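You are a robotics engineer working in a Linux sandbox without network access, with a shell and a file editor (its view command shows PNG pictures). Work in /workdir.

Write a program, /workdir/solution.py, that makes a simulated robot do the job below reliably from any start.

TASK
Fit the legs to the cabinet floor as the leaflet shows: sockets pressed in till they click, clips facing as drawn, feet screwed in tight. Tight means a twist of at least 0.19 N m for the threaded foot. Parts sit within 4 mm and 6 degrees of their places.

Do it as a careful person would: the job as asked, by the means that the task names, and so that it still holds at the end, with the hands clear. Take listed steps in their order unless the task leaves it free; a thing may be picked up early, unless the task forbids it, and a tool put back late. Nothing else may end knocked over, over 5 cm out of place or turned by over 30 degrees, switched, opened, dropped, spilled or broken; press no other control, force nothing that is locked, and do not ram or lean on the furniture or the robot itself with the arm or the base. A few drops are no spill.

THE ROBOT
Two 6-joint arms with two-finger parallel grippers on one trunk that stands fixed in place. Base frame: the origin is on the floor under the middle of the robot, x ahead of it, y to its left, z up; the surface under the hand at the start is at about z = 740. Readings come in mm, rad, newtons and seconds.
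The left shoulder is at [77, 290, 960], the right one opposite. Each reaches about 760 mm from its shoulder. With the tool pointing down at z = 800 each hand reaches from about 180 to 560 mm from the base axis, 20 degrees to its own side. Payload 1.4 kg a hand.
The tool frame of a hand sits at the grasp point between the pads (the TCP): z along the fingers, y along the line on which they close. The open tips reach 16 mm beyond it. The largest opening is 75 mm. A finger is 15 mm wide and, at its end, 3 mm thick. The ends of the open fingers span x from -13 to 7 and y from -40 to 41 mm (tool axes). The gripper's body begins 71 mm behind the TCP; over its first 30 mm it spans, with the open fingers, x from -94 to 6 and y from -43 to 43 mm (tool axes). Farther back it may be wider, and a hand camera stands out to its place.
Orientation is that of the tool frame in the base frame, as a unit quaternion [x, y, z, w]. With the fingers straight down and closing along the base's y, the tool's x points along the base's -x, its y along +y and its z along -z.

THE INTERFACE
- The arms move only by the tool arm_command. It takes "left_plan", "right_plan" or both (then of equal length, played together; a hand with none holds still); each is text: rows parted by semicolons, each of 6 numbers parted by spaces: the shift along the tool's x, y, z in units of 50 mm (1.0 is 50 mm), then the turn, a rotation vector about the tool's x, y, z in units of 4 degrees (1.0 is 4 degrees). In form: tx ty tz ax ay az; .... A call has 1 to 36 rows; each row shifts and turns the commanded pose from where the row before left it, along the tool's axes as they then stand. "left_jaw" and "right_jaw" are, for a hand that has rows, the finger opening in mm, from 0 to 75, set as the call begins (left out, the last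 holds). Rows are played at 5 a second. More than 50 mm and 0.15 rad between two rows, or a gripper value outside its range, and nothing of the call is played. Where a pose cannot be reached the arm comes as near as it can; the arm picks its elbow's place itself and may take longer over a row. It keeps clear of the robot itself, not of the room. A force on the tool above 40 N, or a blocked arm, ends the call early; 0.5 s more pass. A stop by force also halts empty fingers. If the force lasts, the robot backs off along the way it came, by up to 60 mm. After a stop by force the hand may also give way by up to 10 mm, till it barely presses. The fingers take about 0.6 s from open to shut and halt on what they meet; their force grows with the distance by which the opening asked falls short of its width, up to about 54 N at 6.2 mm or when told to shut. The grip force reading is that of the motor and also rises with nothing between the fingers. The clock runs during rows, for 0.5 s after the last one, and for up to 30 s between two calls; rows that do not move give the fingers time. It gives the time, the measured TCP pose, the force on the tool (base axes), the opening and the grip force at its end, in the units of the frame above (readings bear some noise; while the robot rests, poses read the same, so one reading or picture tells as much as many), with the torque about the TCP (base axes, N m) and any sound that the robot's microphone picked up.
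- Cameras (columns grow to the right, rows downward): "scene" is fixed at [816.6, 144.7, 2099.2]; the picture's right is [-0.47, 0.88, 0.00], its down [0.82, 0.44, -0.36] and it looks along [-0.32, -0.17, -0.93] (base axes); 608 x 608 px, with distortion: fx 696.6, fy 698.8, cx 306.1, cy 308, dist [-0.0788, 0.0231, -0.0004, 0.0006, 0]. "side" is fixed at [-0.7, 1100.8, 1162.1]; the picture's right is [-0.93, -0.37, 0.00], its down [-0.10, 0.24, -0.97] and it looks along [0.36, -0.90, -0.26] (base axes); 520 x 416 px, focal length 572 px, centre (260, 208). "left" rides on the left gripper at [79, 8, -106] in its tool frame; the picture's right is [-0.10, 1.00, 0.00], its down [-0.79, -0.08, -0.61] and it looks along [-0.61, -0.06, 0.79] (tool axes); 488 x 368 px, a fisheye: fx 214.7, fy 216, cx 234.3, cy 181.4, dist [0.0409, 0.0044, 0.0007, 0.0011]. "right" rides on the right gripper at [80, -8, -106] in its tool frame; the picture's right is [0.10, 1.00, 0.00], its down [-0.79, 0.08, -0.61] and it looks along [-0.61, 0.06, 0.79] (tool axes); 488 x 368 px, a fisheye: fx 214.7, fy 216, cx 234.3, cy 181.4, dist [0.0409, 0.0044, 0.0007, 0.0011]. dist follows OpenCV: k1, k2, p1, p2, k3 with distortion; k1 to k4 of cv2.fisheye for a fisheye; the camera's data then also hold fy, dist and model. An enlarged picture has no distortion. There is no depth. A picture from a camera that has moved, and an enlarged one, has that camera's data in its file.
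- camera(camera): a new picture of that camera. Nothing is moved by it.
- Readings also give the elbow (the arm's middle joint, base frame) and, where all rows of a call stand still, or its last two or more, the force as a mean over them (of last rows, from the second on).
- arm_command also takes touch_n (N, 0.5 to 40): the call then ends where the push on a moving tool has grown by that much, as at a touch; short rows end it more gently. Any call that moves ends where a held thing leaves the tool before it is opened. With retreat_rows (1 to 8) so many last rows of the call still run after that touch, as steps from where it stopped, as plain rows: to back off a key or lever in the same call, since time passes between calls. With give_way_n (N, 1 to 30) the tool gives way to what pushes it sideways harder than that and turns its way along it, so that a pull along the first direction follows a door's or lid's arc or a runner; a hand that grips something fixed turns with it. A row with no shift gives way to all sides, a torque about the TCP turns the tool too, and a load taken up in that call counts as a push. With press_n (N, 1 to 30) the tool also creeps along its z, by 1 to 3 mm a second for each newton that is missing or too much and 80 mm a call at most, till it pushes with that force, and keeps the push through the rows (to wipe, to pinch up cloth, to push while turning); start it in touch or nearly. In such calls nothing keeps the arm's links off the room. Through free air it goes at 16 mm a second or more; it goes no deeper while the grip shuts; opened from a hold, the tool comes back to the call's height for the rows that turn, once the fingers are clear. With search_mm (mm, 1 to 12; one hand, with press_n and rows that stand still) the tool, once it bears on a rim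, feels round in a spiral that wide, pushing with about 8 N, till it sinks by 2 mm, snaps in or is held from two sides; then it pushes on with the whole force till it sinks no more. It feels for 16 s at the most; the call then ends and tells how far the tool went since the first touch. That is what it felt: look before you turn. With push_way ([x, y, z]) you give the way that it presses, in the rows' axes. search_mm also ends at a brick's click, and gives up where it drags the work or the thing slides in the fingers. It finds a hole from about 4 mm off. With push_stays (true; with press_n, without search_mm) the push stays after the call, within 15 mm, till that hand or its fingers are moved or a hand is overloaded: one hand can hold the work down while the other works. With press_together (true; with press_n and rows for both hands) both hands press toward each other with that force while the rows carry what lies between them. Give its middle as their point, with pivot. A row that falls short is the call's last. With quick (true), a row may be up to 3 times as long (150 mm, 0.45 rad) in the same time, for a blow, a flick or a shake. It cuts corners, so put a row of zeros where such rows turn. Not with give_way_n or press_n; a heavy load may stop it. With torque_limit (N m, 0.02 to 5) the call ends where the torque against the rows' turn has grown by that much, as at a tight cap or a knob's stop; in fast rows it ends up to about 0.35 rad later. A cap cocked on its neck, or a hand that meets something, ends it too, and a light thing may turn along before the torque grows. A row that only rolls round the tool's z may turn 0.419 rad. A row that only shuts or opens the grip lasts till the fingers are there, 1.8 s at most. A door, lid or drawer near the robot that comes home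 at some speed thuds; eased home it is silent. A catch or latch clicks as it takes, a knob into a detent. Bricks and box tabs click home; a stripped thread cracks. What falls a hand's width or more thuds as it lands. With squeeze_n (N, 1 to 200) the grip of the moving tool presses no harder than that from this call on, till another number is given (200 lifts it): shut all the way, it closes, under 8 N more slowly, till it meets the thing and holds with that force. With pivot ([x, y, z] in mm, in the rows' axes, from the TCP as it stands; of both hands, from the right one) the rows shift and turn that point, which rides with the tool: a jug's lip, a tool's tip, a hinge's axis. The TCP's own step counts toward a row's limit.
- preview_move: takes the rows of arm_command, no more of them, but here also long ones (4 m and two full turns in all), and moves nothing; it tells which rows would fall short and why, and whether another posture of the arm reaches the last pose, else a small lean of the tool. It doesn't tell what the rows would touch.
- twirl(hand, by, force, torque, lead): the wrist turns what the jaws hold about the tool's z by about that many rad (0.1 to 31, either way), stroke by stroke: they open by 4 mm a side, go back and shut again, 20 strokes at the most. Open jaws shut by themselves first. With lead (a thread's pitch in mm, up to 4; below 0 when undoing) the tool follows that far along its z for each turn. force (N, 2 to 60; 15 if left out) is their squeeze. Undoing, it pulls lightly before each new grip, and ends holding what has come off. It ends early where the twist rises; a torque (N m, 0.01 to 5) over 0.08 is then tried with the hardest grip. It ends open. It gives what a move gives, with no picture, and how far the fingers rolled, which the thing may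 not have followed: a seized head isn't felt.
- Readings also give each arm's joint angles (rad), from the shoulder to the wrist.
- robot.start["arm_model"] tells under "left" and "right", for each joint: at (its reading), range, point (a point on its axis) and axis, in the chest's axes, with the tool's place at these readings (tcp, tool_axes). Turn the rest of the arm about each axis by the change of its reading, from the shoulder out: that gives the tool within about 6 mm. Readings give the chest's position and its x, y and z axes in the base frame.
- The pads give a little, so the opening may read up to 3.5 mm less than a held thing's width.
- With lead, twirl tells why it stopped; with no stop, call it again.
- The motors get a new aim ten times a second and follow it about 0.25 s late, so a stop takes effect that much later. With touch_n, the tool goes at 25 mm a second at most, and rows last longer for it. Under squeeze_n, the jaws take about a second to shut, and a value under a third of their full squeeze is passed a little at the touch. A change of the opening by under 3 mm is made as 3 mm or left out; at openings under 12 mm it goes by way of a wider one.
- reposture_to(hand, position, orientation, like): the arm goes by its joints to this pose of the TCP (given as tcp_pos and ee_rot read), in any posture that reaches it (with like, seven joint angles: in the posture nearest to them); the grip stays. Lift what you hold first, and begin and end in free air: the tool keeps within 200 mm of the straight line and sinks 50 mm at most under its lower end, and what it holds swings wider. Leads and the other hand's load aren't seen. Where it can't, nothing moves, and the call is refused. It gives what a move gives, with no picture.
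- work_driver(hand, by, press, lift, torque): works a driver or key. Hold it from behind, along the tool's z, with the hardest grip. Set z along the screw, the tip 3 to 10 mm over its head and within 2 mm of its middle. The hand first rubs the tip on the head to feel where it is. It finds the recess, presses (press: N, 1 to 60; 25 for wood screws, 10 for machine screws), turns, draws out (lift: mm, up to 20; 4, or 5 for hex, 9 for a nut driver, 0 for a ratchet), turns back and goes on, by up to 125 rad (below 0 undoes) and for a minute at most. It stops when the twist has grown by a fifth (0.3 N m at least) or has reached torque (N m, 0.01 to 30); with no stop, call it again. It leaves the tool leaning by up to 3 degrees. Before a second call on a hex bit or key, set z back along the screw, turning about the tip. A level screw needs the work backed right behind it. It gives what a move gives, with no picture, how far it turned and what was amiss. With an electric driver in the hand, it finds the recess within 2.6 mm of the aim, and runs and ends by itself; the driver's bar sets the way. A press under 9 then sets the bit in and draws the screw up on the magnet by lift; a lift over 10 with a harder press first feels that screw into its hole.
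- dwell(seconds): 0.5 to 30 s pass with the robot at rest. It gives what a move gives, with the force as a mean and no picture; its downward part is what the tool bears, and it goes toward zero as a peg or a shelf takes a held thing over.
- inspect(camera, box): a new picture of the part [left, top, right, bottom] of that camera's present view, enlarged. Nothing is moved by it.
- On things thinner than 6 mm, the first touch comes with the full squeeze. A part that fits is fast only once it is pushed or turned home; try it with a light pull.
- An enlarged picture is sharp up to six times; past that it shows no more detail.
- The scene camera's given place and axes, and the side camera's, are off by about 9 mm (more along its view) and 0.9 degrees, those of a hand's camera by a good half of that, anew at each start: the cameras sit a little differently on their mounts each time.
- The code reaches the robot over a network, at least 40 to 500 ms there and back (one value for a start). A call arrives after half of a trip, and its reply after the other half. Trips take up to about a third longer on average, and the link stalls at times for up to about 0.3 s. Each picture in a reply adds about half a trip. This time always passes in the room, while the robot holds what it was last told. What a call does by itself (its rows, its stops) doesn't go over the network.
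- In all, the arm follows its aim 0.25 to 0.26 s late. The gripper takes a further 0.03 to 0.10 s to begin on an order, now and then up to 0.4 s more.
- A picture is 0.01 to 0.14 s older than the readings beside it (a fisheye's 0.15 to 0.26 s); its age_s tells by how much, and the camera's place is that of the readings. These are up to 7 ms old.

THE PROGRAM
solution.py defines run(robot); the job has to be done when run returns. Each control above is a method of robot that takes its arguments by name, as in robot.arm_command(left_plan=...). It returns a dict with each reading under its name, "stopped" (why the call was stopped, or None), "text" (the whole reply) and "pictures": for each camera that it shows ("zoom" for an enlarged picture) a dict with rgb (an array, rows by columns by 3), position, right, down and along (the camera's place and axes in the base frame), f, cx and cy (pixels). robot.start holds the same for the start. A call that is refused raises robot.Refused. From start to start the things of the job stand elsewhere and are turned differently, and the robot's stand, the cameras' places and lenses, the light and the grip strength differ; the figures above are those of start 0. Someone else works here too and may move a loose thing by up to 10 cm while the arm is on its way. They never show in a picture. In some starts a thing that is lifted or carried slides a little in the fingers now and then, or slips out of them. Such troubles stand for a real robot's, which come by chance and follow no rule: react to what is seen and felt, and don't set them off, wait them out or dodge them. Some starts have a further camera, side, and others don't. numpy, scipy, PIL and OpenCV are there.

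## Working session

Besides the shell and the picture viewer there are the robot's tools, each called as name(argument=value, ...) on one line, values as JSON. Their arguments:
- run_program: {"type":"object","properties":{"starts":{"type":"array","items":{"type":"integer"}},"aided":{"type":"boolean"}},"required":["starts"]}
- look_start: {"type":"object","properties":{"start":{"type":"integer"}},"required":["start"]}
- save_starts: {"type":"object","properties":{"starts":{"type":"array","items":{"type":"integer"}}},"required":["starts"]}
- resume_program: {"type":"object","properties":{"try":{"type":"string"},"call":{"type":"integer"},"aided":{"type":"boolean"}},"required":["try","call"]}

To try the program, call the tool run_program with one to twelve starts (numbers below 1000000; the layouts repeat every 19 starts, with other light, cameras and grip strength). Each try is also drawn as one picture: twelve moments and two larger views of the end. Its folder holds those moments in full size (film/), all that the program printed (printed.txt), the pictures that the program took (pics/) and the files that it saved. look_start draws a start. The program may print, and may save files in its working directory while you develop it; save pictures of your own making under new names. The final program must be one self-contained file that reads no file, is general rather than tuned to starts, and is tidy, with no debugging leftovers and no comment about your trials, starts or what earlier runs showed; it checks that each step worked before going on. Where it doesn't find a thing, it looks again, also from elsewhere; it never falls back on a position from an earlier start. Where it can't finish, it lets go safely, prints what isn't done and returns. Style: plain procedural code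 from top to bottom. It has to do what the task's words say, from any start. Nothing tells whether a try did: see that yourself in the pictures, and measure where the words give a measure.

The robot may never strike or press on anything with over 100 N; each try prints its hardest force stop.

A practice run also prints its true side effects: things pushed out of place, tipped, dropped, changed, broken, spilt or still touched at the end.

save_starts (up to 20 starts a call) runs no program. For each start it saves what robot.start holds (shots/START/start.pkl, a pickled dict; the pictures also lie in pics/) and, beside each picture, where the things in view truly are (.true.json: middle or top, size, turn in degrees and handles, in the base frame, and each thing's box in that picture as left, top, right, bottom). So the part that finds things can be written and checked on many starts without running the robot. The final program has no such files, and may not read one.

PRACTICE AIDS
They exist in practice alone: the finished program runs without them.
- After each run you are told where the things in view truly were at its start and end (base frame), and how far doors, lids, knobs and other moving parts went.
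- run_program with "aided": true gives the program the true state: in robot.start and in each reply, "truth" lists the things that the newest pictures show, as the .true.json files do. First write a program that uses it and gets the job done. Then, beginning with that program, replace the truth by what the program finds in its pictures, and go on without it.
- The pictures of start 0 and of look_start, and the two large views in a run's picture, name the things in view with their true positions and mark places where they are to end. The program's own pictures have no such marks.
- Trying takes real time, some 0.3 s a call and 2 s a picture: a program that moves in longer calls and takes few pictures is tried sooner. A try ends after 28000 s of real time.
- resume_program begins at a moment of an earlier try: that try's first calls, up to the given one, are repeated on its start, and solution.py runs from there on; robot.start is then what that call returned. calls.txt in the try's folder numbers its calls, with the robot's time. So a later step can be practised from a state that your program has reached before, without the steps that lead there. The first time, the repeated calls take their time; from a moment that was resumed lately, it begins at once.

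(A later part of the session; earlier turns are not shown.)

```bash
cd /workdir; cat src/j_plan.py src/k_travel.py src/z_dev.py
```

```text
def skin(pieces, step):
    """Points about `step` apart on convex pieces."""
    mix = np.array([(i, j, 12 - i - j) for i in range(13) for j in range(13 - i)]) / 12
    P = np.vstack(pieces + [(mix @ V[ConvexHull(V).simplices]).reshape(-1, 3) for V in pieces])
    return P[np.unique(np.floor(P / step), axis=0, return_index=True)[1]]

BULK = dict(SHAPES, clip=[drum(20.6, 0, 14)] + SHAPES["clip"][-2:])
BULK_FACES = {kind: [faces(V) for V in pieces] for kind, pieces in BULK.items()}
PART_SKIN = {kind: skin(pieces, 12) for kind, pieces in BULK.items()}
JAW_SKIN = np.vstack([skin(jaw_pieces(0)[2:3], 7), skin(jaw_pieces(0)[3::2], 16)])
PALM_SKIN = skin(PALM + CAMERA, 22)
# The tops count as 8 mm lower than they are, as fingertips may come closer to them than to other things.
BENCH = [(faces(V), V) for V in [block(-260, 480, -900, 460, 600, TABLE_Z - 8), block(*BOARD, 700, BOARD_Z - 8)] + FIXTURES]
FLOOR = [(faces(V), V) for V in [block(-FLOOR_X, FLOOR_X, -FLOOR_Y, FLOOR_Y, 700, FLOOR_Z - 8)]]
# The robot's shelf, column and shoulders, with the room that it keeps round them.
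TRUNK = [(faces(V), V) for V in [block(-80, 171, -441, 441, 750, 861), drum(66, 850, 1700, 12)]
         + [drum(62, 850, 1015, 12) + [60, y, 0] for y in (-300, 300)]]
FAR = 30.0

def hand_skin(opening):
    jaw = JAW_SKIN + [0, opening / 2, 0]
    return np.vstack([jaw, jaw * [1, -1, 1], PALM_SKIN])

def placed(solids, T):
    return [(F @ np.linalg.inv(T), moved(T, V)) for F, V in solids]

def solids_of(parts):
    return [s for p in parts for s in placed(zip(BULK_FACES[p["kind"]], BULK[p["kind"]]), p["T"])]

def obstacles(arm, parts, ignored=()):
    return FLOOR + placed(BENCH, WORLD["bench"]) + placed(TRUNK, arm["stand"] @ nudge(arm["errors"][:6])) + solids_of(
        p for p in parts if not p.get("held") and not any(p is other for other in ignored))

def clearance(P, solids, far=FAR):
    """How far each set of points stays from the solids, up to far."""
    gaps = np.full(len(P), far)
    low, high = P.min(1) - far, P.max(1) + far
    for F, V in solids:
        a, b = V.min(0), V.max(0)
        sets = np.flatnonzero(((low < b) & (high > a)).all(1))
        if len(sets):
            near = P[sets]
            i, j = np.nonzero(((near > a - far) & (near < b + far)).all(2))
            np.minimum.at(gaps, sets[i], (near[i, j] @ F[:, :3].T + F[:, 3]).max(1))
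    return gaps

def room_for(arm, q, points, solids):
    """The clearance of the arm at these joint angles, with these points in its tool's frame."""
    T = true_pose(arm, q)
    _, _, joints = skeleton(arm["chain"], q + bend(arm, q, 0))
    links = np.concatenate([joints[:, 3:5], np.array([[0.3, 0.7], [0.6, 0.4]]) @ joints[:, 2:4]], 1)
    links = moved(arm["stand"] @ nudge(arm["errors"][:6]), links)
    return np.minimum(clearance(moved(T, points).astype(np.float32), solids), clearance(links, solids, FAR + 45) - 45)

def pointing(p, heading=0.0, pitch=0.0):
    """A tool pose at p whose fingers lean by pitch from straight down toward the heading, both in degrees."""
    heading, pitch = np.broadcast_arrays(np.radians(heading), np.radians(pitch))
    return frame(turn(np.multiply.outer(heading, UP)) @ np.diag([-1.0, 1, -1]) @ turn(np.multiply.outer(pitch, [0, -1, 0])), p)

def list_grips(kind):
    """The tool's poses in a part's frame by which it can be held, each with its width and a cost."""
    holds = {"socket": [(35, 0, 41, 0), (12.7, 6, 56, 6), (4, 6, 34, 6)], "tube": [(77, 0, 32, 0), (82, 4, 32, 2), (55, 4, 32, 1), (28, 4, 32, 6)],
             "foot": [(39, 0, 55.4, 0), (38, 8, 55.4, 1), (12, 4, 22, 3)], "clip": [(9, 10, 41.2, 0)]}[kind]
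    spins = [s + half for s in (-28, -14, 0, 14, 28) for half in (0, 180)] if kind == "clip" else [0]
    grips = [(pointing([0, 0, height], spin, pitch) @ frame(p=[0, 0, -back]), width, cost + np.sin(np.radians(spin)) ** 2 * 4)
             for height, back, width, cost in holds for spin in spins for pitch in np.r_[-170:-70:10, -70:71:5, 80:181:10]]
    if kind == "clip":
        grips += [(frame(turn([np.pi / 2, 0, 0])) @ pointing([25, 7, 0], 0, pitch) @ frame(p=[0, 0, -6]), 14, 6)
                  for pitch in range(0, 360, 15)]
    own = solids_of([{"kind": kind, "T": np.eye(4)}])
    return [g for g in grips if clearance(moved(g[0], hand_skin(g[1] + 3))[None], own)[0] > 0.4]

GRIPS = {kind: list_grips(kind) for kind in SHAPES}

def opening_for(width):
    """How far to open for a grip of this width; at a foot's stem, far enough to pass its disc."""
    return min(width + 17, 75.0) if width > 25 else 68.0

def above_ground(T, points):
    P = moved(T, points)
    return (P[..., 2] - ground(P[..., 0], P[..., 1])).min(-1)

def options(arm, kind, T, solids, rise, grips=None):
    """For each grip, the cost and the pose of the best way to have the hand at a part in pose T, and up to `rise` above."""
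    grips = grips or GRIPS[kind]
    spins = frame(turn(np.multiply.outer(np.radians([0] if kind == "clip" else np.arange(0, 360, 12)), UP)))
    tools = T @ spins @ np.array([g[0] for g in grips])[:, None]
    cost = np.full(tools.shape[:2], np.inf)
    index = np.nonzero(tools[..., 2, 2] < -0.17)
    poses = tools[index]
    if len(poses):
        q = joints_for(arm, raised(poses[:, None], np.array([0, 0.4 * rise, rise])))
        spare = leeway(arm["chain"], q).min(1)
        widths = np.array([g[1] for g in grips])[index[0]]
        own = solids_of([{"kind": kind, "T": T}])
        room = np.zeros(len(poses))
        for width in set(widths):
            points = hand_skin(opening_for(width))
            k = np.flatnonzero((spare > 0.07) & (widths == width))
            k = k[above_ground(poses[k], np.vstack([points, hand_skin(width)[:2 * len(JAW_SKIN)]])) > 1.5]
            for step in range(3):
                here = np.minimum(room_for(arm, q[k, step], points, solids), 12 + 3 * step) if len(k) else 0
                if len(k) and step:
                    here *= clearance(moved(raised(poses[k], 14.0 * step), points), own) > 1.5
                room[k] = np.minimum(room[k], here) if step else here
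                k = k[room[k] > 2.5]
        tilt = np.degrees(np.arccos(-poses[:, 2, 2].clip(-1, 1)))
        cost[index] = np.where(room > 2.5, 300 / (room ** 2 + 1) + (tilt / 22) ** 2 + 30 * poses[:, 2, 1] ** 2
                               + 0.25 / np.maximum(spare, 0.05) + 0.15 * q[:, 0, 5] ** 2, np.inf)
    best = cost.argmin(1)
    rows = np.arange(len(grips))
    return cost[rows, best] + [g[2] / 2 for g in grips], tools[rows, best]

# By rising effort: how a part may be let go on the floor to be taken anew, each with the rest that it then falls into.
LETTINGS = {"socket": [[(0, 0)], [(45, 45), (106, 106), (180, 180)]], "tube": [[(0, 0)], [(180, 180), (90, 90)]],
            "foot": [[(0, 0)], [(62, 62), (82, 62), (180, 180)]], "clip": [[(0, 0)], [(90, 90)]]}

def stations(kind, parts, lettings):
    """Poses on the middle of the floor in which a part can be let go, each with the pose in which it comes to rest."""
    pairs = np.array([[resting(kind, (0, tilt), heading, x, y) for tilt in tilts] for tilts in lettings
                      for x, y in ((-75, -60), (-75, 0), (-75, 60), (0, -70), (0, 0), (0, 70))
                      for heading in (np.arange(0, 6.2, np.pi / 6) if kind == "clip" or tilts[1] % 180 else [0.0])])
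    return pairs[clearance(moved(pairs[:, 0], PART_SKIN[kind]), solids_of(parts)) > 20]

def first_move(arms, parts, candidates, ends):
    """The cheapest of: an arm, a part, the hand's pose at it and a grip, with that grip's cost in ends added."""
    moves = [(np.inf,)]
    for arm, end in zip(arms, ends):
        usable = np.flatnonzero(np.isfinite(end))
        for part in candidates if len(usable) else ():
            grips = [GRIPS[part["kind"]][i] for i in usable]
            cost, tools = options(arm, part["kind"], part["T"], obstacles(arm, parts, [part]), 55, grips)
            cost += end[usable] + 8 * part.get("failures", 0)
            i = cost.argmin()
            moves.append((cost[i], arm, part, tools[i], usable[i]))
    return min(moves, key=lambda move: move[0])

def plan_move(arms, parts, candidates, goal, rise, leg):
    """The next move that brings one of the candidates toward the goal: (arm, part, hand's pose, grip, station or None)."""
    kind = candidates[0]["kind"]
    finish = [options(arm, kind, goal, obstacles(arm, parts, leg), rise)[0] + 4 * (arm["side"] * goal[1, 3] < 0) for arm in arms]
    for cost in finish:
        cost[[g[2] > 5 for g in GRIPS[kind]]] = np.inf
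    move = first_move(arms, parts, candidates, finish)
    best = move + (None,)
    for effort, enough in ((1, 22), (2, 45)):
        pairs = stations(kind, parts, sum(LETTINGS[kind][:effort], [])) if best[0] > enough else []
        if len(pairs):
            poses, index = np.unique(pairs.reshape(-1, 4, 4), axis=0, return_inverse=True)
            table = np.array([[options(arm, kind, T, solids, 45)[0] for T in poses] for arm in arms for solids in [obstacles(arm, parts)]])
            put, take = (table[:, i] for i in index.reshape(-1, 2).T)
            # A tube that is laid down may roll away.
            put = put + (8 + 60 * (kind == "tube") * (np.abs(pairs[:, 0, 2, 2]) < 0.5) + 15 * np.ptp(pairs[..., 2, 2], axis=1))[:, None]
            ends = np.array(finish)
            for _ in range(3):
                onward = put + (take + ends[:, None]).min((0, 2))[:, None]
                ends = np.minimum(ends, onward.min(1))
            move = first_move(arms, parts, candidates, onward.min(1))
            if move[0] < best[0]:
                best = move + (pairs[onward[[arm is move[1] for arm in arms].index(True), :, move[4]].argmin()],)
    log("  plan %.1f" % best[0])  #DEV
    return best[1:] if np.isfinite(best[0]) else None

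def carried(arm, opening=None):
    """Points on the hand and on what it holds."""
    points = hand_skin(max(arm["width"], opening or 0))
    return np.vstack([points, moved(arm["grip"], PART_SKIN[arm["held"]["kind"]])]) if arm["held"] else points

def find_path(arm, goal, points, solids):
    """Joint angles that lead to those of the goal with room to spare, or None."""
    chain, start = arm["chain"], arm["q"]
    ends = np.array([start, goal])
    at_ends = room_for(arm, ends, points, solids)
    def ways_up(q):
        T = true_pose(arm, q)
        inward = unit((moved(arm["stand"], chain["point"][0]) - T[:3, 3]) * [1, 1, 0])
        Q = joints_for(arm, np.array([frame(turn(tip * np.cross(UP, inward)) @ T[:3, :3], T[:3, 3] + up * UP + back * inward)
                                      for up in (25, 50, 80, 110, 150, 200) for tip in (0, 0.3, 0.6, -0.3) for back in (0, 50, -50)]
                                     + [raised(drawn_back(T, back), up) for back in (30, 60, 100) for up in (0, 30, 70)]))
        Q = Q[leeway(chain, Q) > 0.04]
        return [q, *Q[room_for(arm, Q, points, solids) > 12]] if len(Q) else [q]
    def length(a, b):
        return np.linalg.norm((a - b) * [4, 4, 3, 2, 2, 0.7])
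    def free(a, b, margin):
        Q = np.vstack([a, spaced(arm, [a, b], 12)])
        away = np.linalg.norm(true_pose(arm, Q)[:, None, :3, 3] - true_pose(arm, ends)[:, :3, 3], axis=-1)
        return np.all(room_for(arm, Q, points, solids) > np.minimum(margin, (at_ends - 2 + 0.004 * margin * away).min(1)))
    ups, downs = ways_up(start), ways_up(goal)
    pairs = sorted((length(start, a) + length(a, b) + length(b, goal), i, j) for i, a in enumerate(ups) for j, b in enumerate(downs))
    for margin in (22, 11, 4):
        up_free, down_free, tried = {}, {}, 0
        for _, i, j in pairs:
            if i not in up_free:
                up_free[i] = free(start, ups[i], margin)
            if up_free[i] and j not in down_free:
                down_free[j] = free(downs[j], goal, margin)
            if up_free[i] and down_free[j] and tried < 400:
                tried += 1
                if free(ups[i], downs[j], margin):
                    return [ups[i]] * 2 * (i > 0) + [downs[j]] * 2 * (j > 0) + [goal]
    return None

PARKED = np.array([-1.38, 0.25, 1.4, 1.4, 1.57, 0.0])

def check(ok, trouble):
    if not ok:
        raise RuntimeError(trouble)

def go(arm, Q, **settings):
    """Plays a move, and checks that it ran to its end and that what the hand held is still in it."""
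    reply = play(arm, Q, **settings)
    if arm["held"] and arm["width"] < arm["held width"] - 5:
        arm["held"]["held"], arm["held"] = False, None
        check(False, "a part slipped out of the fingers")
    check(arm["aim"] is not None, "a move was stopped")
    return reply

def straight(arm, T, **settings):
    """Goes straight to the pose T. Gives how far the tool stays above it."""
    Q = line(arm, T)
    check(leeway(arm["chain"], Q).min() > -0.02, "a pose is out of reach")
    go(arm, Q, **settings)
    return true_pose(arm)[2, 3] - T[2, 3]

def travel(arm, parts, q, wait=2, jaw=None):
    path = find_path(arm, q, carried(arm, jaw), obstacles(arm, parts))
    check(path is not None, "there is no clear way for the arm")
    go(arm, path, wait=wait, jaw=jaw)

def within_reach(arm, T):
    """Joint angles for the pose T, or for that pose tipped outward or drawn in as little as it takes."""
    inward = unit((moved(arm["stand"], arm["chain"]["point"][0]) - T[:3, 3]) * [1, 1, 0])
    tries = sorted((tip + back / 120, tip, back) for tip in np.arange(0, 0.9, 0.07) for back in (0, 30, 60, 100, 150))
    Q = joints_for(arm, np.array([frame(turn(tip * np.cross(UP, inward)) @ T[:3, :3], T[:3, 3] + back * inward) for _, tip, back in tries]))
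    return Q[np.minimum(leeway(arm["chain"], Q), 0.1).argmax()]

def park(arms, parts, busy=None):
    for arm in arms:
        if arm is not busy and np.abs(arm["q"] - PARKED).max() > 0.2:
            travel(arm, parts, PARKED, 2)
            arm["aim"] = None

def relieve(arm):
    """Takes the push off the tool."""
    anchor(arm)
    go(arm, [arm["goal"]], wait=1)

def let_go(arm, rise):
    """Opens the fingers where they stand and draws the hand straight up."""
    relieve(arm)
    if arm["held"]:
        arm["held"].update(T=true_pose(arm) @ arm["grip"], held=False)
    arm["held"] = None
    stay(arm, 3, opening_for(arm["width"]))
    straight(arm, raised(true_pose(arm), rise), step=20, wait=2)

OFF={0:(100,0),1:(0,0),2:(50,-50),3:(0,0),4:(50,150),5:(50,-50),6:(100,0),7:(150,50),8:(0,0),9:(100,50),10:(50,0),11:(100,150),12:(150,50),13:(150,0),14:(0,0),15:(0,50),16:(150,150),17:(50,50),18:(0,100)}
class Spy:
    def __init__(s,r): s.r=r;s.start=r.start;s.n=0;s.truth=r.start.get('truth');s.Refused=r.Refused;s.clock=r.start['clock']
    def __getattr__(s,k):
        def f(**a):
            if s.clock>DEV.get('tmax',2500)+200: raise KeyboardInterrupt
            s.n+=1;o=getattr(s.r,k)(**a);s.clock=o.get('clock',s.clock)
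            if o.get('truth'): s.truth=o['truth']
            if 'heard' in o['text'] and 'snap' not in o['text']: log('HEARD',[l for l in o['text'].split('\n') if 'heard' in l])
            return o
        return f
def flush_views():
    for v in KEPT:
        w={k:x for k,x in v.items() if k not in('layers','tints','rgb')}
        w['png']=cv2.imencode('.png',v['rgb'])[1]
        if 'hidden' in w: w['hidden']=cv2.imencode('.png',w['hidden'])[1]
        os.makedirs('views',exist_ok=True);pickle.dump(w,open('views/%d.pkl'%v['n'],'wb'))
    KEPT.clear()
def checkpoint(arms,parts,done):
    n=DEV['robot'].n;flush_views();log('CHECKPOINT',n,'done',done)
    pickle.dump(([{k:v for k,v in a.items() if k!='robot' and k!='reply'} for a in arms],parts,done,n),open('ck%d.pkl'%n,'wb'));pickle.dump({'bench':WORLD['bench'],'scene':dict(WORLD['scene'],layers=None,hidden=None)},open('w%d.pkl'%n,'wb'))
    if done>=DEV.get('until',99) or DEV['robot'].clock>DEV.get('tmax',2500) or os.path.exists('/workdir/STOP') or os.path.exists('STOP'): raise KeyboardInterrupt
def restore(robot):
    arms,parts,done,robot.n=pickle.load(open(DEV['resume'],'rb'))
    for a in arms:
        a['robot']=robot
        if DEV.get('call',robot.n)!=robot.n: a['aim']=None;a['q']=np.array(robot.start[a['hand']+'_joint angles'])[a['chain']['used']]
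    robot.n=DEV.get('call',robot.n)
    w=DEV['resume'].replace('/ck','/w')
    for p in parts:
        if p.get('hole'): p.setdefault('goal',p['T'])
    if os.path.exists(w): WORLD.update(pickle.load(open(w,'rb')))
    else:
        stands=[a['stand'] for a in arms];park(arms,parts);place_scene(arms)
        for a,s in zip(arms,stands): a['stand']=s
    return arms,parts,done
real_run=run
if os.path.exists('/workdir/exp.py'): exec(open('/workdir/exp.py').read())
def run(robot):
    import json,traceback
    start=int(os.getcwd().split('start')[-1].split('_')[0].split('/')[0]) if 'start' in os.getcwd() else None
    if os.path.exists('/workdir/dev.json'): DEV.update(json.load(open('/workdir/dev.json')))
    if robot.start['clock']<1: DEV['resume']=None
    if start is None: start=DEV['start']
    DEV.update(robot=Spy(robot),log=open('log.txt','w'),centre=np.array([335+OFF[start%19][0],-105+OFF[start%19][1],0.]))
    try: work(*restore(DEV['robot'])) if DEV.get('resume') else real_run(DEV['robot'])
    except KeyboardInterrupt: print('stopped early')
    except Exception: log(traceback.format_exc());print(traceback.format_exc()[-400:])
    finally: flush_views();log('END')
```

```bash
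cd /workdir; cat src/m_handle.py src/n_screw.py
```

```text
SEAT = {"socket": 759.0, "tube": 774.0, "clip": 800.0, "foot": 861.0}
MOUTH = {"socket": FLOOR_Z, "tube": 800.0, "clip": 879.0, "foot": 879.0}
SQUEEZE = {"socket": 200, "tube": 200, "clip": 25, "foot": 200}

def refit(views, parts, part):
    """Measures a loose part anew. Gives the shift from its old pose to the new one."""
    doubt = [4, 4, 0.7, 0, 0, 0.15] if part.get("rest") else [4, 4, 2, 0.08, 0.08, 0.15]
    if part["kind"] != "clip" and abs(part["T"][2, 2]) > 0.99:
        doubt[5] = 0
    T, share = fit_part(hiding(views, but(parts, part)), part["kind"], part["T"], doubt, (9, 6, 4, 3, 2, 2))
    log("  refit", show(gap(part["T"], T)), "%.2f" % share)  #DEV
    check(share > 0.2, "a %s isn't seen where it was" % part["kind"])
    shift, part["T"] = T @ np.linalg.inv(part["T"]), T
    versus(part, "refit")  #DEV
    return shift

def fetch(arm, parts, part, tool, grip):
    """Picks a part up by this grip."""
    kind, width = part["kind"], GRIPS[part["kind"]][grip][1]
    part["failures"] = part.get("failures", 0) + 1
    travel(arm, parts, within_reach(arm, raised(tool, max(915 - tool[2, 3], 80))), 2, opening_for(width))
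    views = [look(arm, parts)]
    check_places(views[0], parts)
    tool = refit(views, parts, part) @ tool
    travel(arm, parts, joints_for(arm, raised(tool, 55)), 3)
    views.append(look(arm, parts))
    check_places(views[1], parts)
    tool = refit(views[-1 if part.get("rest") else 0:], parts, part) @ tool
    settle(arm, raised(tool, min(moved(part["T"], np.vstack(SHAPES[kind]))[:, 2].max() - tool[2, 3] + 24, 45)), within=1.5)
    above = straight(arm, tool, step=8, wait=3)
    rep(arm, "down %.1f" % above)  #DEV
    if 1.5 < above < 5:
        above = straight(arm, raised(tool, -above / 2), step=4, wait=2) - above / 2
    check(above < 5, "the fingers met something beside a %s" % kind)
    stay(arm, 1, 0, squeeze_n=SQUEEZE[kind])
    stay(arm, 2)
    rep(arm, "shut")  #DEV
    check(-4.5 < arm["width"] - width < 2.5, "a %s isn't rightly between the fingers" % kind)
    arm["grip"] = np.linalg.inv(true_pose(arm)) @ part["T"]
    arm["grip"][1, 3] = np.linalg.inv(GRIPS[kind][grip][0])[1, 3]
    arm["held"], arm["held width"], part["held"] = part, arm["width"], True
    straight(arm, raised(true_pose(arm), 55), step=12)
    part["failures"] -= 1

def sharpened(zoom):
    """Search widths that suit an enlarged picture, for a fit that is already near."""
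    return np.maximum(np.array([4, 2.5, 1.6, 1.1, 1.1]) * zoom["f"][0] / 215, 2)

def fit_held(arm, parts, view):
    """Measures how the part lies in the fingers. Gives whether it is seen there."""
    part, tool, grip = arm["held"], true_pose(arm), arm["grip"]
    kind, others = part["kind"], but(parts, part)
    views, edges = hiding([view], others), part_edges(kind, 1.0)
    doubt = [2.5, 0.6, 2.5, 0.012, 0.07, 0.012, 0.15 if kind == "clip" else 1e-4]
    place = lambda x: tool @ nudge(x[:6]) @ grip @ frame(turn(x[6] * UP))
    starts = [(0, 0, 0, 0)] + [(0, 0, 0, 0.25), (0, 0, 0, -0.25)] * (kind == "clip") + [
        (0, 6, 0, 0), (0, 0, 0.2, 0), (0, 0, -0.2, 0), (6, 0, 0, 0), (-6, 0, 0, 0), (0, 12, 0, 0), (0, 5, 0.4, 0), (0, 5, -0.4, 0)]
    fits = []
    for along, out, tip, spin in starts:
        fits.append(fit_edges(views, edges, place, doubt, (10, 7, 5, 3, 2, 2), [along, 0, out, 0, tip, 0, spin], 0.5))
        if fits[-1][1] > 0.75 * fits[-1][2]:
            break
    x, matched, seen, _ = max(fits, key=lambda fit: fit[1] / (fit[2] + 20))
    log("  held", show(x[:6]), "%.1f" % np.degrees(x[6]), matched, seen, len(fits))  #DEV
    zoom = close_up(arm, view, moved(place(x), np.vstack(SHAPES[kind])))
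    x, matched, seen, _ = fit_edges(hiding([zoom], others), edges, place, doubt, sharpened(zoom), x, 0.7)
    log("  zoom", show(x[:6]), "%.1f" % np.degrees(x[6]), matched, seen, "swell %.1f" % DEV["swell"])  #DEV
    if matched > 0.4 * seen + 10:
        arm["grip"], part["T"] = np.linalg.inv(tool) @ place(x), place(x)
    versus(part, "held")  #DEV
    return matched > 0.4 * seen + 10

def fit_lean(views, parts, tube):
    """Measures how a tube leans in its socket."""
    pivot = frame(p=[*tube["hole"], SEAT["tube"] + 8])
    place = lambda x: pivot @ nudge(np.r_[x[:2], 0, x[2:], 0]) @ frame(p=-8 * UP)
    start = np.r_[0, 0, turn_of(tube["T"][:3, :3])[:2]] if tube["T"][2, 2] < 1 else None
    x, matched, seen, _ = fit_edges(hiding(views, but(parts, tube)), part_edges("tube"), place, [0.6, 0.6, 0.04, 0.04], (8, 5, 3, 2, 2), start, 0.4)
    log("  lean", show(np.r_[x[:2], 0, x[2:], 0]), matched, seen, "top", moved(place(x), [0, 0, 105])[:2] - tube["hole"])  #DEV
    if matched > 0.4 * seen + 10:
        tube["T"] = place(x)
    versus(tube, "lean")  #DEV

def hand_for(arm, parts, goal, rise, ignored=()):
    """The cost and the hand's pose of the best way to hold the part at the goal, as it lies in the fingers now."""
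    grips = [(np.linalg.inv(arm["grip"]), arm["held width"], 0)]
    cost, tools = options(arm, arm["held"]["kind"], goal, obstacles(arm, parts, ignored), rise, grips)
    return cost[0], tools[0]

def show_held(arm, parts, tool):
    """Holds the part near this pose with nothing but the white floor behind it, and measures it there.

    Gives the picture, or None if the part isn't seen in the fingers from two places.
    """
    held = arm["held"]
    shifts = np.array([(x, y, z) for x in range(-120, 151, 15) for y in range(-180, 181, 15) for z in (0, 25, 50)], float)
    poses = frame(p=shifts) @ tool
    eye, corners = moved(poses, arm["mount"][:3, 3]), moved(poses @ arm["grip"], np.vstack(BULK[held["kind"]]))
    sight = unit(corners.mean(1) - eye)
    behind = eye + sight * ((FLOOR_Z - eye[:, 2]) / np.minimum(sight[:, 2], -0.1))[:, None]
    others = np.vstack([moved(p["T"], PART_SKIN[p["kind"]][::6]) for p in but(parts, held)] + [UP])
    spread = (unit(corners - eye[:, None]) @ sight[..., None]).min(1)
    crowd = ((unit(others - eye[:, None]) @ sight[..., None])[..., 0] > spread - 0.01).sum(1)
    cost = np.maximum(np.abs(behind[:, :2]) - [70, 85], 0).sum(1) + 0.3 * np.linalg.norm(shifts, axis=1) + 6 * np.minimum(crowd, 25)
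    Q = joints_for(arm, poses)
    cost[leeway(arm["chain"], Q) < 0.06] = np.inf
    for _ in range(2):
        best = np.argsort(cost)[:min(200, np.isfinite(cost).sum())]
        check(len(best), "a pose is out of reach")
        i = best[np.minimum(room_for(arm, Q[best], carried(arm), obstacles(arm, parts)), 12).argmax()]
        travel(arm, parts, Q[i], 3)
        view = look(arm, parts)
        if fit_held(arm, parts, view):
            return view
        cost += 100 * (np.linalg.norm(shifts - shifts[i], axis=1) < 50)
    return None

def bear_down(arm, T):
    """Pushes straight down toward T, harder step by step, to just under the arm's force stop."""
    push = 16
    for _ in range(5):
        reply = play(arm, line(arm, T), step=8, wait=2, push=-push * UP)
        rep(arm, "push %.0f" % push)  #DEV
        force = reply[arm["hand"] + "_wrist_force"][2]
        if arm["aim"] is None or force > (28 if arm["clicked"] else 34):
            break
        push += min(36 - force, 12)
    relieve(arm)

def press_socket(arm, parts, seated, hole):
    """Sets the socket on its hole and, if it is seen to stand in the mouth, presses it home. Gives whether it clicked."""
    arm["clicked"] = False
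    above = straight(arm, raised(seated, 5), step=4, wait=2)
    rep(arm, "touch %.1f" % (above + 5))  #DEV
    look(arm, parts)
    versus(arm["held"], "touch", True)  #DEV
    if np.linalg.norm(arm["held"]["T"][:2, 3] - hole) < 1.8:
        bear_down(arm, raised(seated, 2))
        rep(arm, "eased")  #DEV
    return arm["clicked"]

def slide_on(arm, entered, seated):
    """Lowers a part that fits loosely, first a little way and then to its seat. Gives whether it got there."""
    above = straight(arm, entered, step=5, wait=2)
    rep(arm, "enter %.1f" % above)  #DEV
    if above > 6:
        return False
    above = straight(arm, raised(seated, -3), step=8, wait=2)
    rep(arm, "seat %.1f" % (above - 3))  #DEV
    if above > 4.5:
        above = straight(arm, raised(seated, -3), step=8, wait=3, push=-8 * UP)
        rep(arm, "seat %.1f" % (above - 3))  #DEV
    return above < 6

def rise_over(kind, goal):
    return MOUTH[kind] - goal[2, 3] + 14

def put_in(arms, arm, parts, goal, hole):
    """Fits the held part at its place. Gives whether that worked; if not, the part is still held."""
    part = arm["held"]
    kind, rise = part["kind"], rise_over(part["kind"], goal)
    leg = [p for p in parts if p.get("hole") == hole]
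    tube = next((p for p in leg if p["kind"] == "tube"), None)
    for aside in ((0, 0), (0, 0), (1.5, 0), (-1.5, 0), (0, 1.5), (0, -1.5)):
        cost, seated = hand_for(arm, parts, goal, rise, leg)
        if not np.isfinite(cost):
            return False
        upright = seated @ arm["grip"]
        views = [show_held(arm, parts, raised(seated, rise + 12))]
        if views[0] is None or not np.isfinite(hand_for(arm, parts, goal, rise, leg)[0]):
            return False
        seated = frame(p=seated[:3, :2] @ aside * [1, 1, 0]) @ upright @ np.linalg.inv(arm["grip"])
        tip = arm["grip"][:3, 3]
        for settled in range(5):
            if tube:
                fit_lean(views[-1:] if kind == "clip" else views, parts, tube)
            lean = moved(tube["T"], HEIGHT["tube"] * UP)[:2] - hole if tube else np.zeros(2)
            mouth = frame(p=[*lean, rise - 14]) @ seated
            if not settled:
                travel(arm, parts, joints_for(arm, raised(mouth, 16)), 0)
            elif np.linalg.norm((moved(true_pose(arm), tip) - moved(mouth, tip))[:2]) < 0.6 + 0.2 * settled:
                break
            settle(arm, raised(mouth, 5), point=tip, within=0.8 if settled else 1.2)
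            views[1:] = [look(arm, parts)]
            versus(part, "hover")  #DEV
        if press_socket(arm, parts, seated, hole) if kind == "socket" else slide_on(arm, raised(mouth, -12), seated):
            versus(dict(part, T=true_pose(arm) @ arm["grip"]), "seated", True)  #DEV
            let_go(arm, max(rise, 40))
            part.update(T=goal, hole=hole)
            return True
        relieve(arm)
        straight(arm, raised(mouth, 16), step=10)
        follow_floor(arms, parts)
    return False

def set_down(arm, parts, station):
    """Lets go of the held part in the station's first pose, and measures where it has come to rest, near the second."""
    part = arm["held"]
    cost, tool = hand_for(arm, parts, station[0], 45)
    check(np.isfinite(cost), "a %s can't be set down" % part["kind"])
    level = tool @ arm["grip"]
    show_held(arm, parts, raised(tool, 45))
    tool = level @ np.linalg.inv(arm["grip"])
    travel(arm, parts, joints_for(arm, raised(tool, 25)), 2)
    look(arm, parts)
    settle(arm, raised(tool, 12), within=3)
    straight(arm, raised(tool, -2), step=4, wait=2)
    rep(arm, "set down")  #DEV
    let_go(arm, 45)
    part.update(T=station[1] @ np.linalg.inv(station[0]) @ level, rest=True)
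    go(arm, [within_reach(arm, raised(true_pose(arm), 50))], wait=2)
    refit([look(arm, parts)], parts, part)

GRIP_Z = 888.0
RUN_DOWN = 1150.0

def leaning(hole, way, by):
    """The move that leans a leg by so many degrees this way, about its root."""
    root = frame(p=[*hole, SEAT["tube"] + 11])
    return root @ frame(turn(np.radians(by) * np.cross(UP, way))) @ np.linalg.inv(root)

def plan_strokes(arms, parts, hole):
    """The arm, and the hand's poses in 10 degree steps, for the best clockwise stroke on a foot."""
    best = (-np.inf, None, None)
    headings = np.arange(180, -181, -10)
    for arm in arms:
        solids = obstacles(arm, parts, [p for p in parts if p.get("hole") == hole and p["kind"] in ("tube", "foot")])
        for pitch in range(0, 46, 5):
            poses = pointing([*hole, GRIP_Z], headings, pitch)
            Q = joints_for(arm, raised(poses[:, None], np.array([-6, 40])))
            ok = (leeway(arm["chain"], Q).min(1) > 0.12) & (room_for(arm, Q[:, 0], hand_skin(75), solids) > 7)
            first = 0
            for i in range(len(ok)):
                if not ok[i]:
                    first = i + 1
                elif i > first and np.abs(Q[i, 0] - Q[i - 1, 0]).max() > 0.6:
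                    first = i
                merit = min(i - first, 16) - pitch / 4 - 0.2 * abs(Q[(first + i) // 2, 0, 5]) + (arm["side"] * hole[1] > 0) * 3
                if 4 <= i - first <= 16 and merit > best[0]:
                    best = (merit, arm, poses[first:i + 1])
    check(best[1], "no hand can turn a foot")
    return best[1:]

def twist_on(arm, reply):
    """The twist that the fingers bear about their own length."""
    return -float(np.array(reply[arm["hand"] + "_torque"]) @ skeleton(arm["chain"], arm["q"])[0][:3, 2])

def grip_foot(arm):
    stay(arm, 1, 0, squeeze_n=200)
    check(abs(arm["width"] - 55) < 4, "a foot isn't rightly between the fingers")

def tighten(arm, parts, poses, hole):
    """Twists a seated foot tight. Its tube would spin along, so it is pressed down and leant against its socket's wall."""
    shoulder = moved(arm["stand"], arm["chain"]["point"][0])[:2] - hole
    push = -min(36, 13000 / (np.linalg.norm(shoulder) - 20)) * UP
    openings = [-p["goal"][:3, 0] for p in parts if p.get("hole") == hole and p["kind"] == "clip"]
    way = unit(sum(openings) if openings else np.r_[shoulder, 0])
    lean, twists = 5.0, []
    for _ in range(4):
        go(arm, [joints_for(arm, poses[0])], step=44, wait=2)
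        grip_foot(arm)
        Q = joints_for(arm, leaning(hole, way, lean) @ poses)
        play(arm, Q[:1], step=10, push=push)
        rep(arm, "lean")  #DEV
        if arm["aim"] is not None:
            twists.append(twist_on(arm, play(arm, Q[1:], step=25, push=push)))
            rep(arm, " tight %.1f %.0f %.2f" % (lean, -push[2], twists[-1]))  #DEV
            leg_state(hole, "twisted")  #DEV
        if arm["aim"] is None:
            push *= 0.88
        else:
            lean += 0.6 * (twists[-1] < 0.34)
            go(arm, [joints_for(arm, poses[-1])], step=15, push=0.6 * push)
        relieve(arm)
        stay(arm, 1, 75)
        if len(twists) > 1 and min(twists[-2:]) > 0.3:
            break
    return twists

def come_to_foot(arms, arm, parts, pose):
    park(arms, parts, arm)
    travel(arm, parts, joints_for(arm, raised(pose, 40)), 3, 75)
    look(arm, parts)
    settle(arm, raised(pose, 34), within=2)
    check(straight(arm, pose, step=10, wait=2) < 6, "the fingers met something beside a foot")

def screw(arms, parts, foot):
    """Runs a foot down in strokes and tightens it."""
    hole = foot["hole"]
    arm, poses = plan_strokes(arms, parts, hole)
    log("strokes", hole, arm["hand"], len(poses), "pitch %.0f" % np.degrees(np.arccos(min(1, -poses[0][2, 2]))))  #DEV
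    come_to_foot(arms, arm, parts, poses[0])
    Q = joints_for(arm, poses)
    at = 0
    while foot.setdefault("turned", 0) < RUN_DOWN:
        go(arm, Q[at::-1], step=44, wait=1)
        at = min(len(Q) - 1, int((RUN_DOWN - foot["turned"]) / 10) + 1)
        grip_foot(arm)
        reply = go(arm, Q[[0, *range(at + 1)]], step=44, wait=1, push=-18 * UP)
        foot["turned"] += 10 * at
        rep(arm, "turn %.2f" % twist_on(arm, reply))  #DEV
        leg_state(hole, "turn")  #DEV
        relieve(arm)
        stay(arm, 1, 75)
    first = len(Q) // 2 - 2
    go(arm, Q[np.linspace(at, first, abs(at - first) + 1).astype(int)], step=44)
    tighten(arm, parts, poses[first:first + 5], hole)
    straight(arm, raised(true_pose(arm), 40), step=20, wait=2)
    foot["T"] = raised(foot["T"], -13)
    foot["tight"] = True
    leg_state(hole, "tight")  #DEV

def spin_leg(arms, parts, hole, by):
    """Spins a leg in its socket by so many rad clockwise, holding its foot too lightly to undo it. A tipped clip goes along."""
    arm, poses = plan_strokes(arms, parts, hole)
    log("SPIN", hole, arm["hand"], len(poses), "%.0f" % np.degrees(by))  #DEV
    poses = poses if by > 0 else poses[::-1]
    come_to_foot(arms, arm, parts, poses[0])
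    Q = joints_for(arm, poses)
    at, left = 0, max(round(abs(np.degrees(by)) / 10), 2)
    while left:
        go(arm, Q[at::-1], step=44, wait=1)
        at = min(left, len(Q) - 1)
        left -= at
        stay(arm, 1, 0, squeeze_n=2.5)
        stay(arm, 2)
        rep(arm, "light grip")  #DEV
        go(arm, Q[:at + 1], step=30, wait=1)
        stay(arm, 1, 75)
        leg_state(hole, "spun")  #DEV
    straight(arm, raised(true_pose(arm), 40), step=20, wait=2)
```

```bash
cd /workdir; cat src/o_clips.py; cat t5.py t7.py; cat build.py
```

```text
# A clip's plate outweighs its ring, so it tips over the rim that it rests on, unless the ring's ends bear on the tube.
RIM, OUTWARD = 20.3, 3.0

def look_at(arm, parts, point, way):
    """A picture that shows a point clear of the fingers and of other legs, from low down on about this side of it."""
    swing, slope, far, heading, pitch = (v.ravel() for v in np.meshgrid(
        np.radians(np.arange(-45, 46, 15)), [0.6, 0.9, 1.3], [170, 220], np.arange(-180, 180, 20), [-20, 0, 20, 40]))
    poses = pointing([0, 0, 0], heading, pitch)
    eye = point + far[:, None] * unit(UP + slope[:, None] * (turn(np.multiply.outer(swing, UP)) @ way))
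    poses[:, :3, 3] = eye - moved(poses, arm["mount"][:3, 3])
    sight = unit(moved(np.linalg.inv(poses @ arm["mount"]), point))
    hand = unit(moved(np.linalg.inv(arm["mount"]), np.vstack(jaw_pieces(75))))
    good = np.flatnonzero((sight[:, 2] > 0.8) & (np.abs(sight[:, 1]) < 0.5) & ((sight @ hand.T).max(1) < 0.965))
    Q = joints_for(arm, poses[good])
    cost = (3 * np.abs(swing) + far / 100 - 2 * slope)[good] + 0.5 * np.linalg.norm(Q - arm["q"], axis=1)
    reached = leeway(arm["chain"], Q) > 0.08
    check(reached.any(), "a pose is out of reach")
    Q = Q[reached][np.argsort(cost[reached])[:400]]
    travel(arm, parts, Q[np.minimum(room_for(arm, Q, hand_skin(75), obstacles(arm, parts)), 18).argmax()], 3, 75)
    return look(arm, parts)

def clip_pose(goal, x):
    """A clip's pose on its leg, from its shift outward, aside and up, its roll and tip over the rim, and its turn."""
    return goal @ frame(turn(x[5] * UP)) @ frame(turn([x[3], x[4], 0]), [RIM, x[1], x[2]]) @ frame(p=[x[0] - RIM, 0, 0])

def place_by_socket(zoom, socket):
    """Corrects the place of an enlarged picture by the outline of a seated socket in it."""
    orange = cv2.dilate((tints(zoom)[..., 1] > 0).astype(np.uint8), np.ones((13, 13)))
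    tube = paint(zoom, [drum(17, HEIGHT["socket"] - 5, 125), drum(29, 120, 134)], socket["T"], 3)
    x, matched, seen, _ = fit_edges([dict(zoom, hidden=zoom["hidden"] | orange | tube)], lambda eye: outline(SHAPES["socket"][1:], eye, DARK, 1.0),
                                    lambda x: frame(p=x) @ socket["T"], [1.5] * 3, sharpened(zoom), None, 0.5)
    log("  socket", x, matched, seen)  #DEV
    if matched > 0.7 * seen + 10:
        zoom["T"] = frame(p=-x) @ zoom["T"]

def measure_clip(arm, parts, clip):
    """Finds how a clip lies on its leg, from beside its plate."""
    goal, hole = clip["goal"], clip["hole"]
    socket = next(p for p in parts if p["kind"] == "socket" and p.get("hole") == hole)
    leg = [drum(16.5, goal[2, 3] + HEIGHT["clip"], MOUTH["clip"]) + [*hole, 0]]
    over = [p for p in parts if p["kind"] in ("clip", "foot") and p.get("hole") and p["T"][2, 3] > goal[2, 3] + 10]
    edges, doubt = part_edges("clip", 1.0), [3, 2, 0.6, 0.03, 0.5, 3]
    turns = np.radians(np.arange(-180, 180, 6))
    for swing in (0, 0, 0.7, -0.7, 2, -2):
        side = unit(clip["T"][:3, 1] * [1, 1, 0])
        side = turn(swing * UP) @ side * np.copysign(1, -side[:2] @ hole)
        view = look_at(arm, parts, moved(clip["T"], [15, 0, 7]), side)
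        zoom = close_up(arm, view, np.vstack([moved(goal, drum(42, 0, 14)), *hulls([socket])]))
        place_by_socket(zoom, socket)
        view, zoom = (dict(v, hidden=v["hidden"] | paint(v, leg, grow=2)) for v in hiding([view, zoom], over))
        cover = np.array([colour_at(view, "clip", goal @ frame(turn(a * UP))).sum() for a in turns])
        peaks = np.flatnonzero((cover >= np.roll(cover, 1)) & (cover > np.roll(cover, -1)))
        fits = []
        for a in (clip.get("lie", np.zeros(6))[5], *turns[peaks[np.argsort(-cover[peaks])[:3]]]):
            for out, tip in ((OUTWARD, 0.04), (-1, 0.22)):
                x = fit_edges([view], edges, lambda x: clip_pose(goal, x), doubt, (6, 4, 3, 2), [out, 0, 0, 0, tip, a], 0.5)[0]
                fits.append(fit_edges([zoom], edges, lambda x: clip_pose(goal, x), doubt, sharpened(zoom)[1:], x, 0.7))
        x, matched, seen, _ = max(fits, key=lambda fit: fit[1] ** 1.5 / (fit[2] + 20))
        x[5] = (x[5] + np.pi) % (2 * np.pi) - np.pi
        log("  CLIP", zoom["n"], show(x), matched, seen, moved(np.linalg.inv(clip_pose(goal, x)), view["T"][:3, 3]).round())  #DEV
        fit_edges([zoom], edges, lambda x: clip_pose(goal, x), doubt, (2,), x, 0.7); KEPT[-1]["fit"] = zoom.get("fit")  #DEV
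        if matched > 0.35 * seen + 10 and np.abs(x[:3]).max() < 6:
            clip.update(lie=x, T=clip_pose(goal, x))
            if matched > 0.5 * seen + 15 and abs(side @ clip["T"][:3, 0]) < 0.75:
                return
    check(False, "a clip isn't seen on its leg")

def sits_well(lie, degrees):
    return np.linalg.norm(lie[3:]) < np.radians(degrees) and np.linalg.norm(lie[:2]) < 3.75

def list_plate_grips():
    """The tool's poses in a clip's frame for taking its plate by the ends, or by the faces beside the neck; with width and cost."""
    grips = [(drawn_back(pointing([33, 0, 8], heading, pitch), 9), 43.5, 2 + (pitch / 25) ** 2)
             for heading in (0, 180) for pitch in range(-70, 71, 5)]
    finger = skin(finger_pieces(0), 2)
    for side, way, pitch in itertools.product((-1, 1), (-1, 1), np.arange(15, 71, 2.5)):
        tool = drawn_back(pointing([0, 0, 0], 90 * side * way, -pitch * way), 14)
        P = moved(tool, finger)
        beside = side * (10 - (side * P[P[:, 2] < 12, 1]).min())
        grips += [(frame(turn([0, roll, 0]), [33.7, beside, 3]) @ tool, 4.6, (pitch / 25) ** 2 - 80 * roll) for roll in (0, -0.05, -0.1, -0.14)]
    return grips

PLATE_GRIPS = list_plate_grips()

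def plan_turn(arms, parts, clip):
    """The arm, the grip and the poses through which to take a clip by its plate, as far toward its goal as one grip can."""
    yaw, aim = clip["lie"][5], clip.get("aim", 0)
    level = [clip_pose(clip["goal"], [OUTWARD / 2, 0, 0, 0, -0.02, a]) for a in np.linspace(yaw, aim, int(abs(yaw - aim) / 0.17) + 2)]
    best = (np.inf,)
    for arm in arms:
        solids = obstacles(arm, parts, [clip])
        for grip, width, cost in PLATE_GRIPS:
            start = clip["T"] if width > 10 else frame(level[0][:3, :3], moved(clip["T"], [33, 0, 7]) - level[0][:3, :3] @ [33, 0, 7])
            poses = np.array([start, *level])
            Q = joints_for(arm, drawn_back((poses @ grip)[:, None], np.array([0, 15, 35])))
            spare = leeway(arm["chain"], Q).min(1)
            count = np.argmin(np.r_[spare > 0.015, False])
            if count > 2:
                room = room_for(arm, Q[:count].reshape(-1, 6), hand_skin(width + 11), solids).reshape(-1, 3).min(1)
                count = np.argmin(np.r_[room > 2.5, False])
            if count > 3 or count == len(poses):
                cost += 300 / (room[:count].min() ** 2 + 5) + 0.25 / spare[:count].min() + (len(poses) - count) * 8 + 25 * (count < len(poses))
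                cost += sum(weight for hand, used, weight in clip.get("grips", ()) if hand == arm["hand"] and np.abs(used - grip)[:3, :3].max() < 0.25)
                best = min(best, (cost, arm, grip, width, poses[:count], count == len(poses)), key=lambda plan: plan[0])
    log("  plan %.1f" % best[0])  #DEV
    return best[1:]

def draw_out(arm, tool, axes, shift, window, tries):
    """Lowers a held clip onto its seat while drawing it outward; anew, if the readings put it outside the window."""
    aim = np.array(shift, float)
    for tried in range(tries):
        if tried:
            straight(arm, raised(tool, 2), step=3, wait=1)
        straight(arm, frame(p=axes @ aim) @ tool, step=2, wait=4)
        off = (true_pose(arm) - tool)[:3, 3] @ axes - shift
        log("  placed", (off + shift + [OUTWARD / 2, 0, 0]).round(1))  #DEV
        if np.linalg.norm(off[:2] / window) < 1 + 0.2 * tried:
            break
        aim[:2] -= 0.6 * np.clip(off[:2], -2, 2)

def turn_clip(arms, parts, clip, arm, grip, width, poses, whole):
    """Takes a clip by its plate, levels it, turns it and lets go of it with its ring's ends just against the tube."""
    tool = poses[0] @ grip
    log("TURN", clip["hole"], clip["goal"][2, 3], arm["hand"], width, len(poses), whole, "way", grip[:3, 2].round(2), "aim %.1f" % np.degrees(clip.get("aim", 0)))  #DEV
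    park(arms, parts, arm)
    clip.setdefault("grips", []).append([arm["hand"], grip, 25])
    travel(arm, parts, joints_for(arm, drawn_back(tool, 35)), 3, width + 11)
    look(arm, parts)
    settle(arm, drawn_back(tool, 22), tool[:3, 2], within=1.3)
    straight(arm, tool, step=6, wait=2)
    rep(arm, "at plate %s" % ((true_pose(arm) - tool)[:3, 3] @ poses[0][:3, :3]).round(1))  #DEV
    if np.linalg.norm(gap(tool, true_pose(arm))[:3]) < 4.5:
        stay(arm, 1, 0, squeeze_n=30)
        stay(arm, 2)
        rep(arm, "shut")  #DEV
        leg_state(clip["hole"], "shut")  #DEV
    if abs(arm["width"] - width) < 2.5:
        clip["grips"][-1][2] = 1.5
        tools = poses[1:] @ grip @ frame(p=gap(tool, true_pose(arm))[:3] * [1, 0, 1])
        go(arm, joints_for(arm, raised(tools, 2)), step=8, wait=1)
        # Opening fingers ease a plate back by its faces, so it may be drawn too far; by its ends, the tube would fling it back.
        out, window, sink = (3.4, [0.7, 1.2], 1) if width > 10 else (4.4, [1.1, 0.75], 1.2 + 5 * max(clip["lie"][4], 0))
        out += np.random.uniform(-0.7, 0.7) * DEV.get("vary", 0)  #DEV
        draw_out(arm, tools[-1], poses[-1][:3, :3], [out - OUTWARD / 2, 0, -sink], window, 4 if whole else 1)
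        leg_state(clip["hole"], "placed")  #DEV
        clip.update(T=poses[-1], lie=gap(clip["goal"], poses[-1]), turned=whole)
    stay(arm, 4, width + 11)
    leg_state(clip["hole"], "freed")  #DEV
    straight(arm, drawn_back(true_pose(arm), 35), step=10)

def set_clips(arms, parts, hole):
    """Brings a leg's clips, which screwing drags round and tips, level and to face as drawn."""
    clips = sorted((p for p in parts if p["kind"] == "clip" and p.get("hole") == hole), key=lambda p: p["goal"][2, 3])
    lower, upper = clips[0], clips[-1]
    arm = arms[int(hole[1] < 0)]
    while True:
        park(arms, parts, arm)
        follow_floor(arms, parts)
        for clip in clips[::-1]:
            measure_clip(arm, parts, clip)
        leg_state(hole, "seen")  #DEV
        upper["tries"] = upper.get("tries", 0) + 1
        degrees = min(4.2 + 0.15 * upper["tries"] / len(clips), 5.5)
        if all(sits_well(clip["lie"], degrees) for clip in clips):
            for clip in clips:
                clip["set"] = True
            return
        check(upper["tries"] < 16 * len(clips), "a clip won't stay as drawn")
        # The upper clip's weight levels the lower one, and turning the lower one upsets the upper, unless that is far round.
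        clip = upper if abs(upper["lie"][5]) > 0.35 or sits_well(lower["lie"] * [1, 1, 1, 0, 0, 1], degrees) else lower
        if clip.pop("turned", False) and 0.05 < abs(clip["lie"][5]) < 0.2:
            clip["aim"] = np.clip(clip.get("aim", 0) - 0.35 * clip["lie"][5], -0.06, 0.06)
        upper["turned"], spun = False, upper.pop("spun", False)
        plan = plan_turn(arms, parts, clip)
        if plan and (plan[-1] or spun or clip is not upper):
            turn_clip(arms, parts, clip, *plan)
        else:
            spin_leg(arms, parts, hole, upper["lie"][5] if clip is upper else -0.6)
            upper["spun"] = True
from t7 import *
for i in [int(a) for a in sys.argv[1:]] or SETS:
    V,P,S,arms,m=survey_data(i)
    for n in('zl','zr','zm'): V[n]['hidden']=paint(V[n],[SHELF],S,3)
    t=time.time();F=find_parts([v for n,v in V.items() if n!='scene'],[]);print('%.0fs'%(time.time()-t),end=' ');judge(F,i)
# t7.py run-glob... : finder on the first survey of each run
from dev import *
import sys,re,os
def first_survey(d,rounds=1):
    L=open(d+'/log.txt').read();ends=sorted({int(n) for n in re.findall(r'#(\d+) \S+ \S+ +found',L)})
    ck=int(re.search(r'CHECKPOINT (\d+)',L)[1]);end=[e for e in ends if e<=ck][:rounds][-1]
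    ns=sorted(n for n in(int(f[:-4]) for f in os.listdir(d+'/views')) if n<=end)
    V=[load_view(d.split('/')[-1],n) for n in ns]
    skip={k for i,v in enumerate(V) if v['model']!='fisheye' and v['T'][2,3]<1500 for k in(i-2,i-1,i)}
    V=[v for i,v in enumerate(V) if i not in skip]
    sc=[v for v in V if v['T'][2,3]>1500][-3:]
    return sc+[v for v in V if v['T'][2,3]<1500]
def judge(F,i):
    err=[];msg=[];P=[true_part(t,centre(i)) for t in truth(i%19)]
    for p in P:
        cen=lambda f:moved(f['T'],[13*(f['kind']=='clip'),0,HEIGHT[f['kind']]/2])
        c=[f for f in F if f['kind']==p['kind'] and np.linalg.norm(cen(f)-p['centre'])<12]
        if not c: msg.append(('MISS',p['kind'],p['centre']));continue
        f=c[0];f['ok']=1;tilt=np.degrees(np.arccos(f['T'][2,2]))
        err.append((np.linalg.norm(cen(f)-p['centre']),f['share'],f['merit']))
        if abs(tilt-p['tilt'])>4 or f['share']<0.5 or err[-1][0]>3.5: msg.append((p['kind'],p['centre'],'e%.1f tilt'%err[-1][0],p['tilt'],round(tilt),f['rivals'],round(f['share'],2)))
    for f in F:
        if 'ok' not in f: msg.append(('FALSE',f['kind'],middle(f).round(),f['rivals'],round(f['share'],2)))
    e=np.array(err);print(i,len(F),'err %.1f %.1f share %.2f..%.2f merit %.2f'%(e[:,0].mean(),e[:,0].max(),e[:,1].min(),e[:,1].max(),e[:,2].min()))
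    for x in msg: print('   ',*x,flush=True)
if __name__=='__main__':
    for d in sorted(sum((glob.glob('/workdir/runs/'+a+'*') for a in sys.argv[1:]),[])):
        judge(find_parts(first_survey(d),[]),int(d.split('start')[1]))
import sys,glob
# build.py exp.py  -> dev solution with experiment ; build.py -> dev solution ; build.py final -> stripped
arg=sys.argv[1] if len(sys.argv)>1 else ''
fs=sorted(glob.glob('/workdir/src/[a-w]_*.py'))+([arg] if arg.endswith('.py') else sorted(glob.glob('/workdir/src/[x-z]_*.py')))
if arg.endswith('.py'): fs.insert(-1,'/workdir/xcommon.py')
s=''.join(open(f).read() for f in fs if not(arg=='final' and '_dev' in f))
if arg=='final': s=''.join(l for l in s.splitlines(True) if '#DEV' not in l)
compile(s,'solution.py','exec')
open('/workdir/solution.py','w').write(s);print(len(s.splitlines()),'lines')
```

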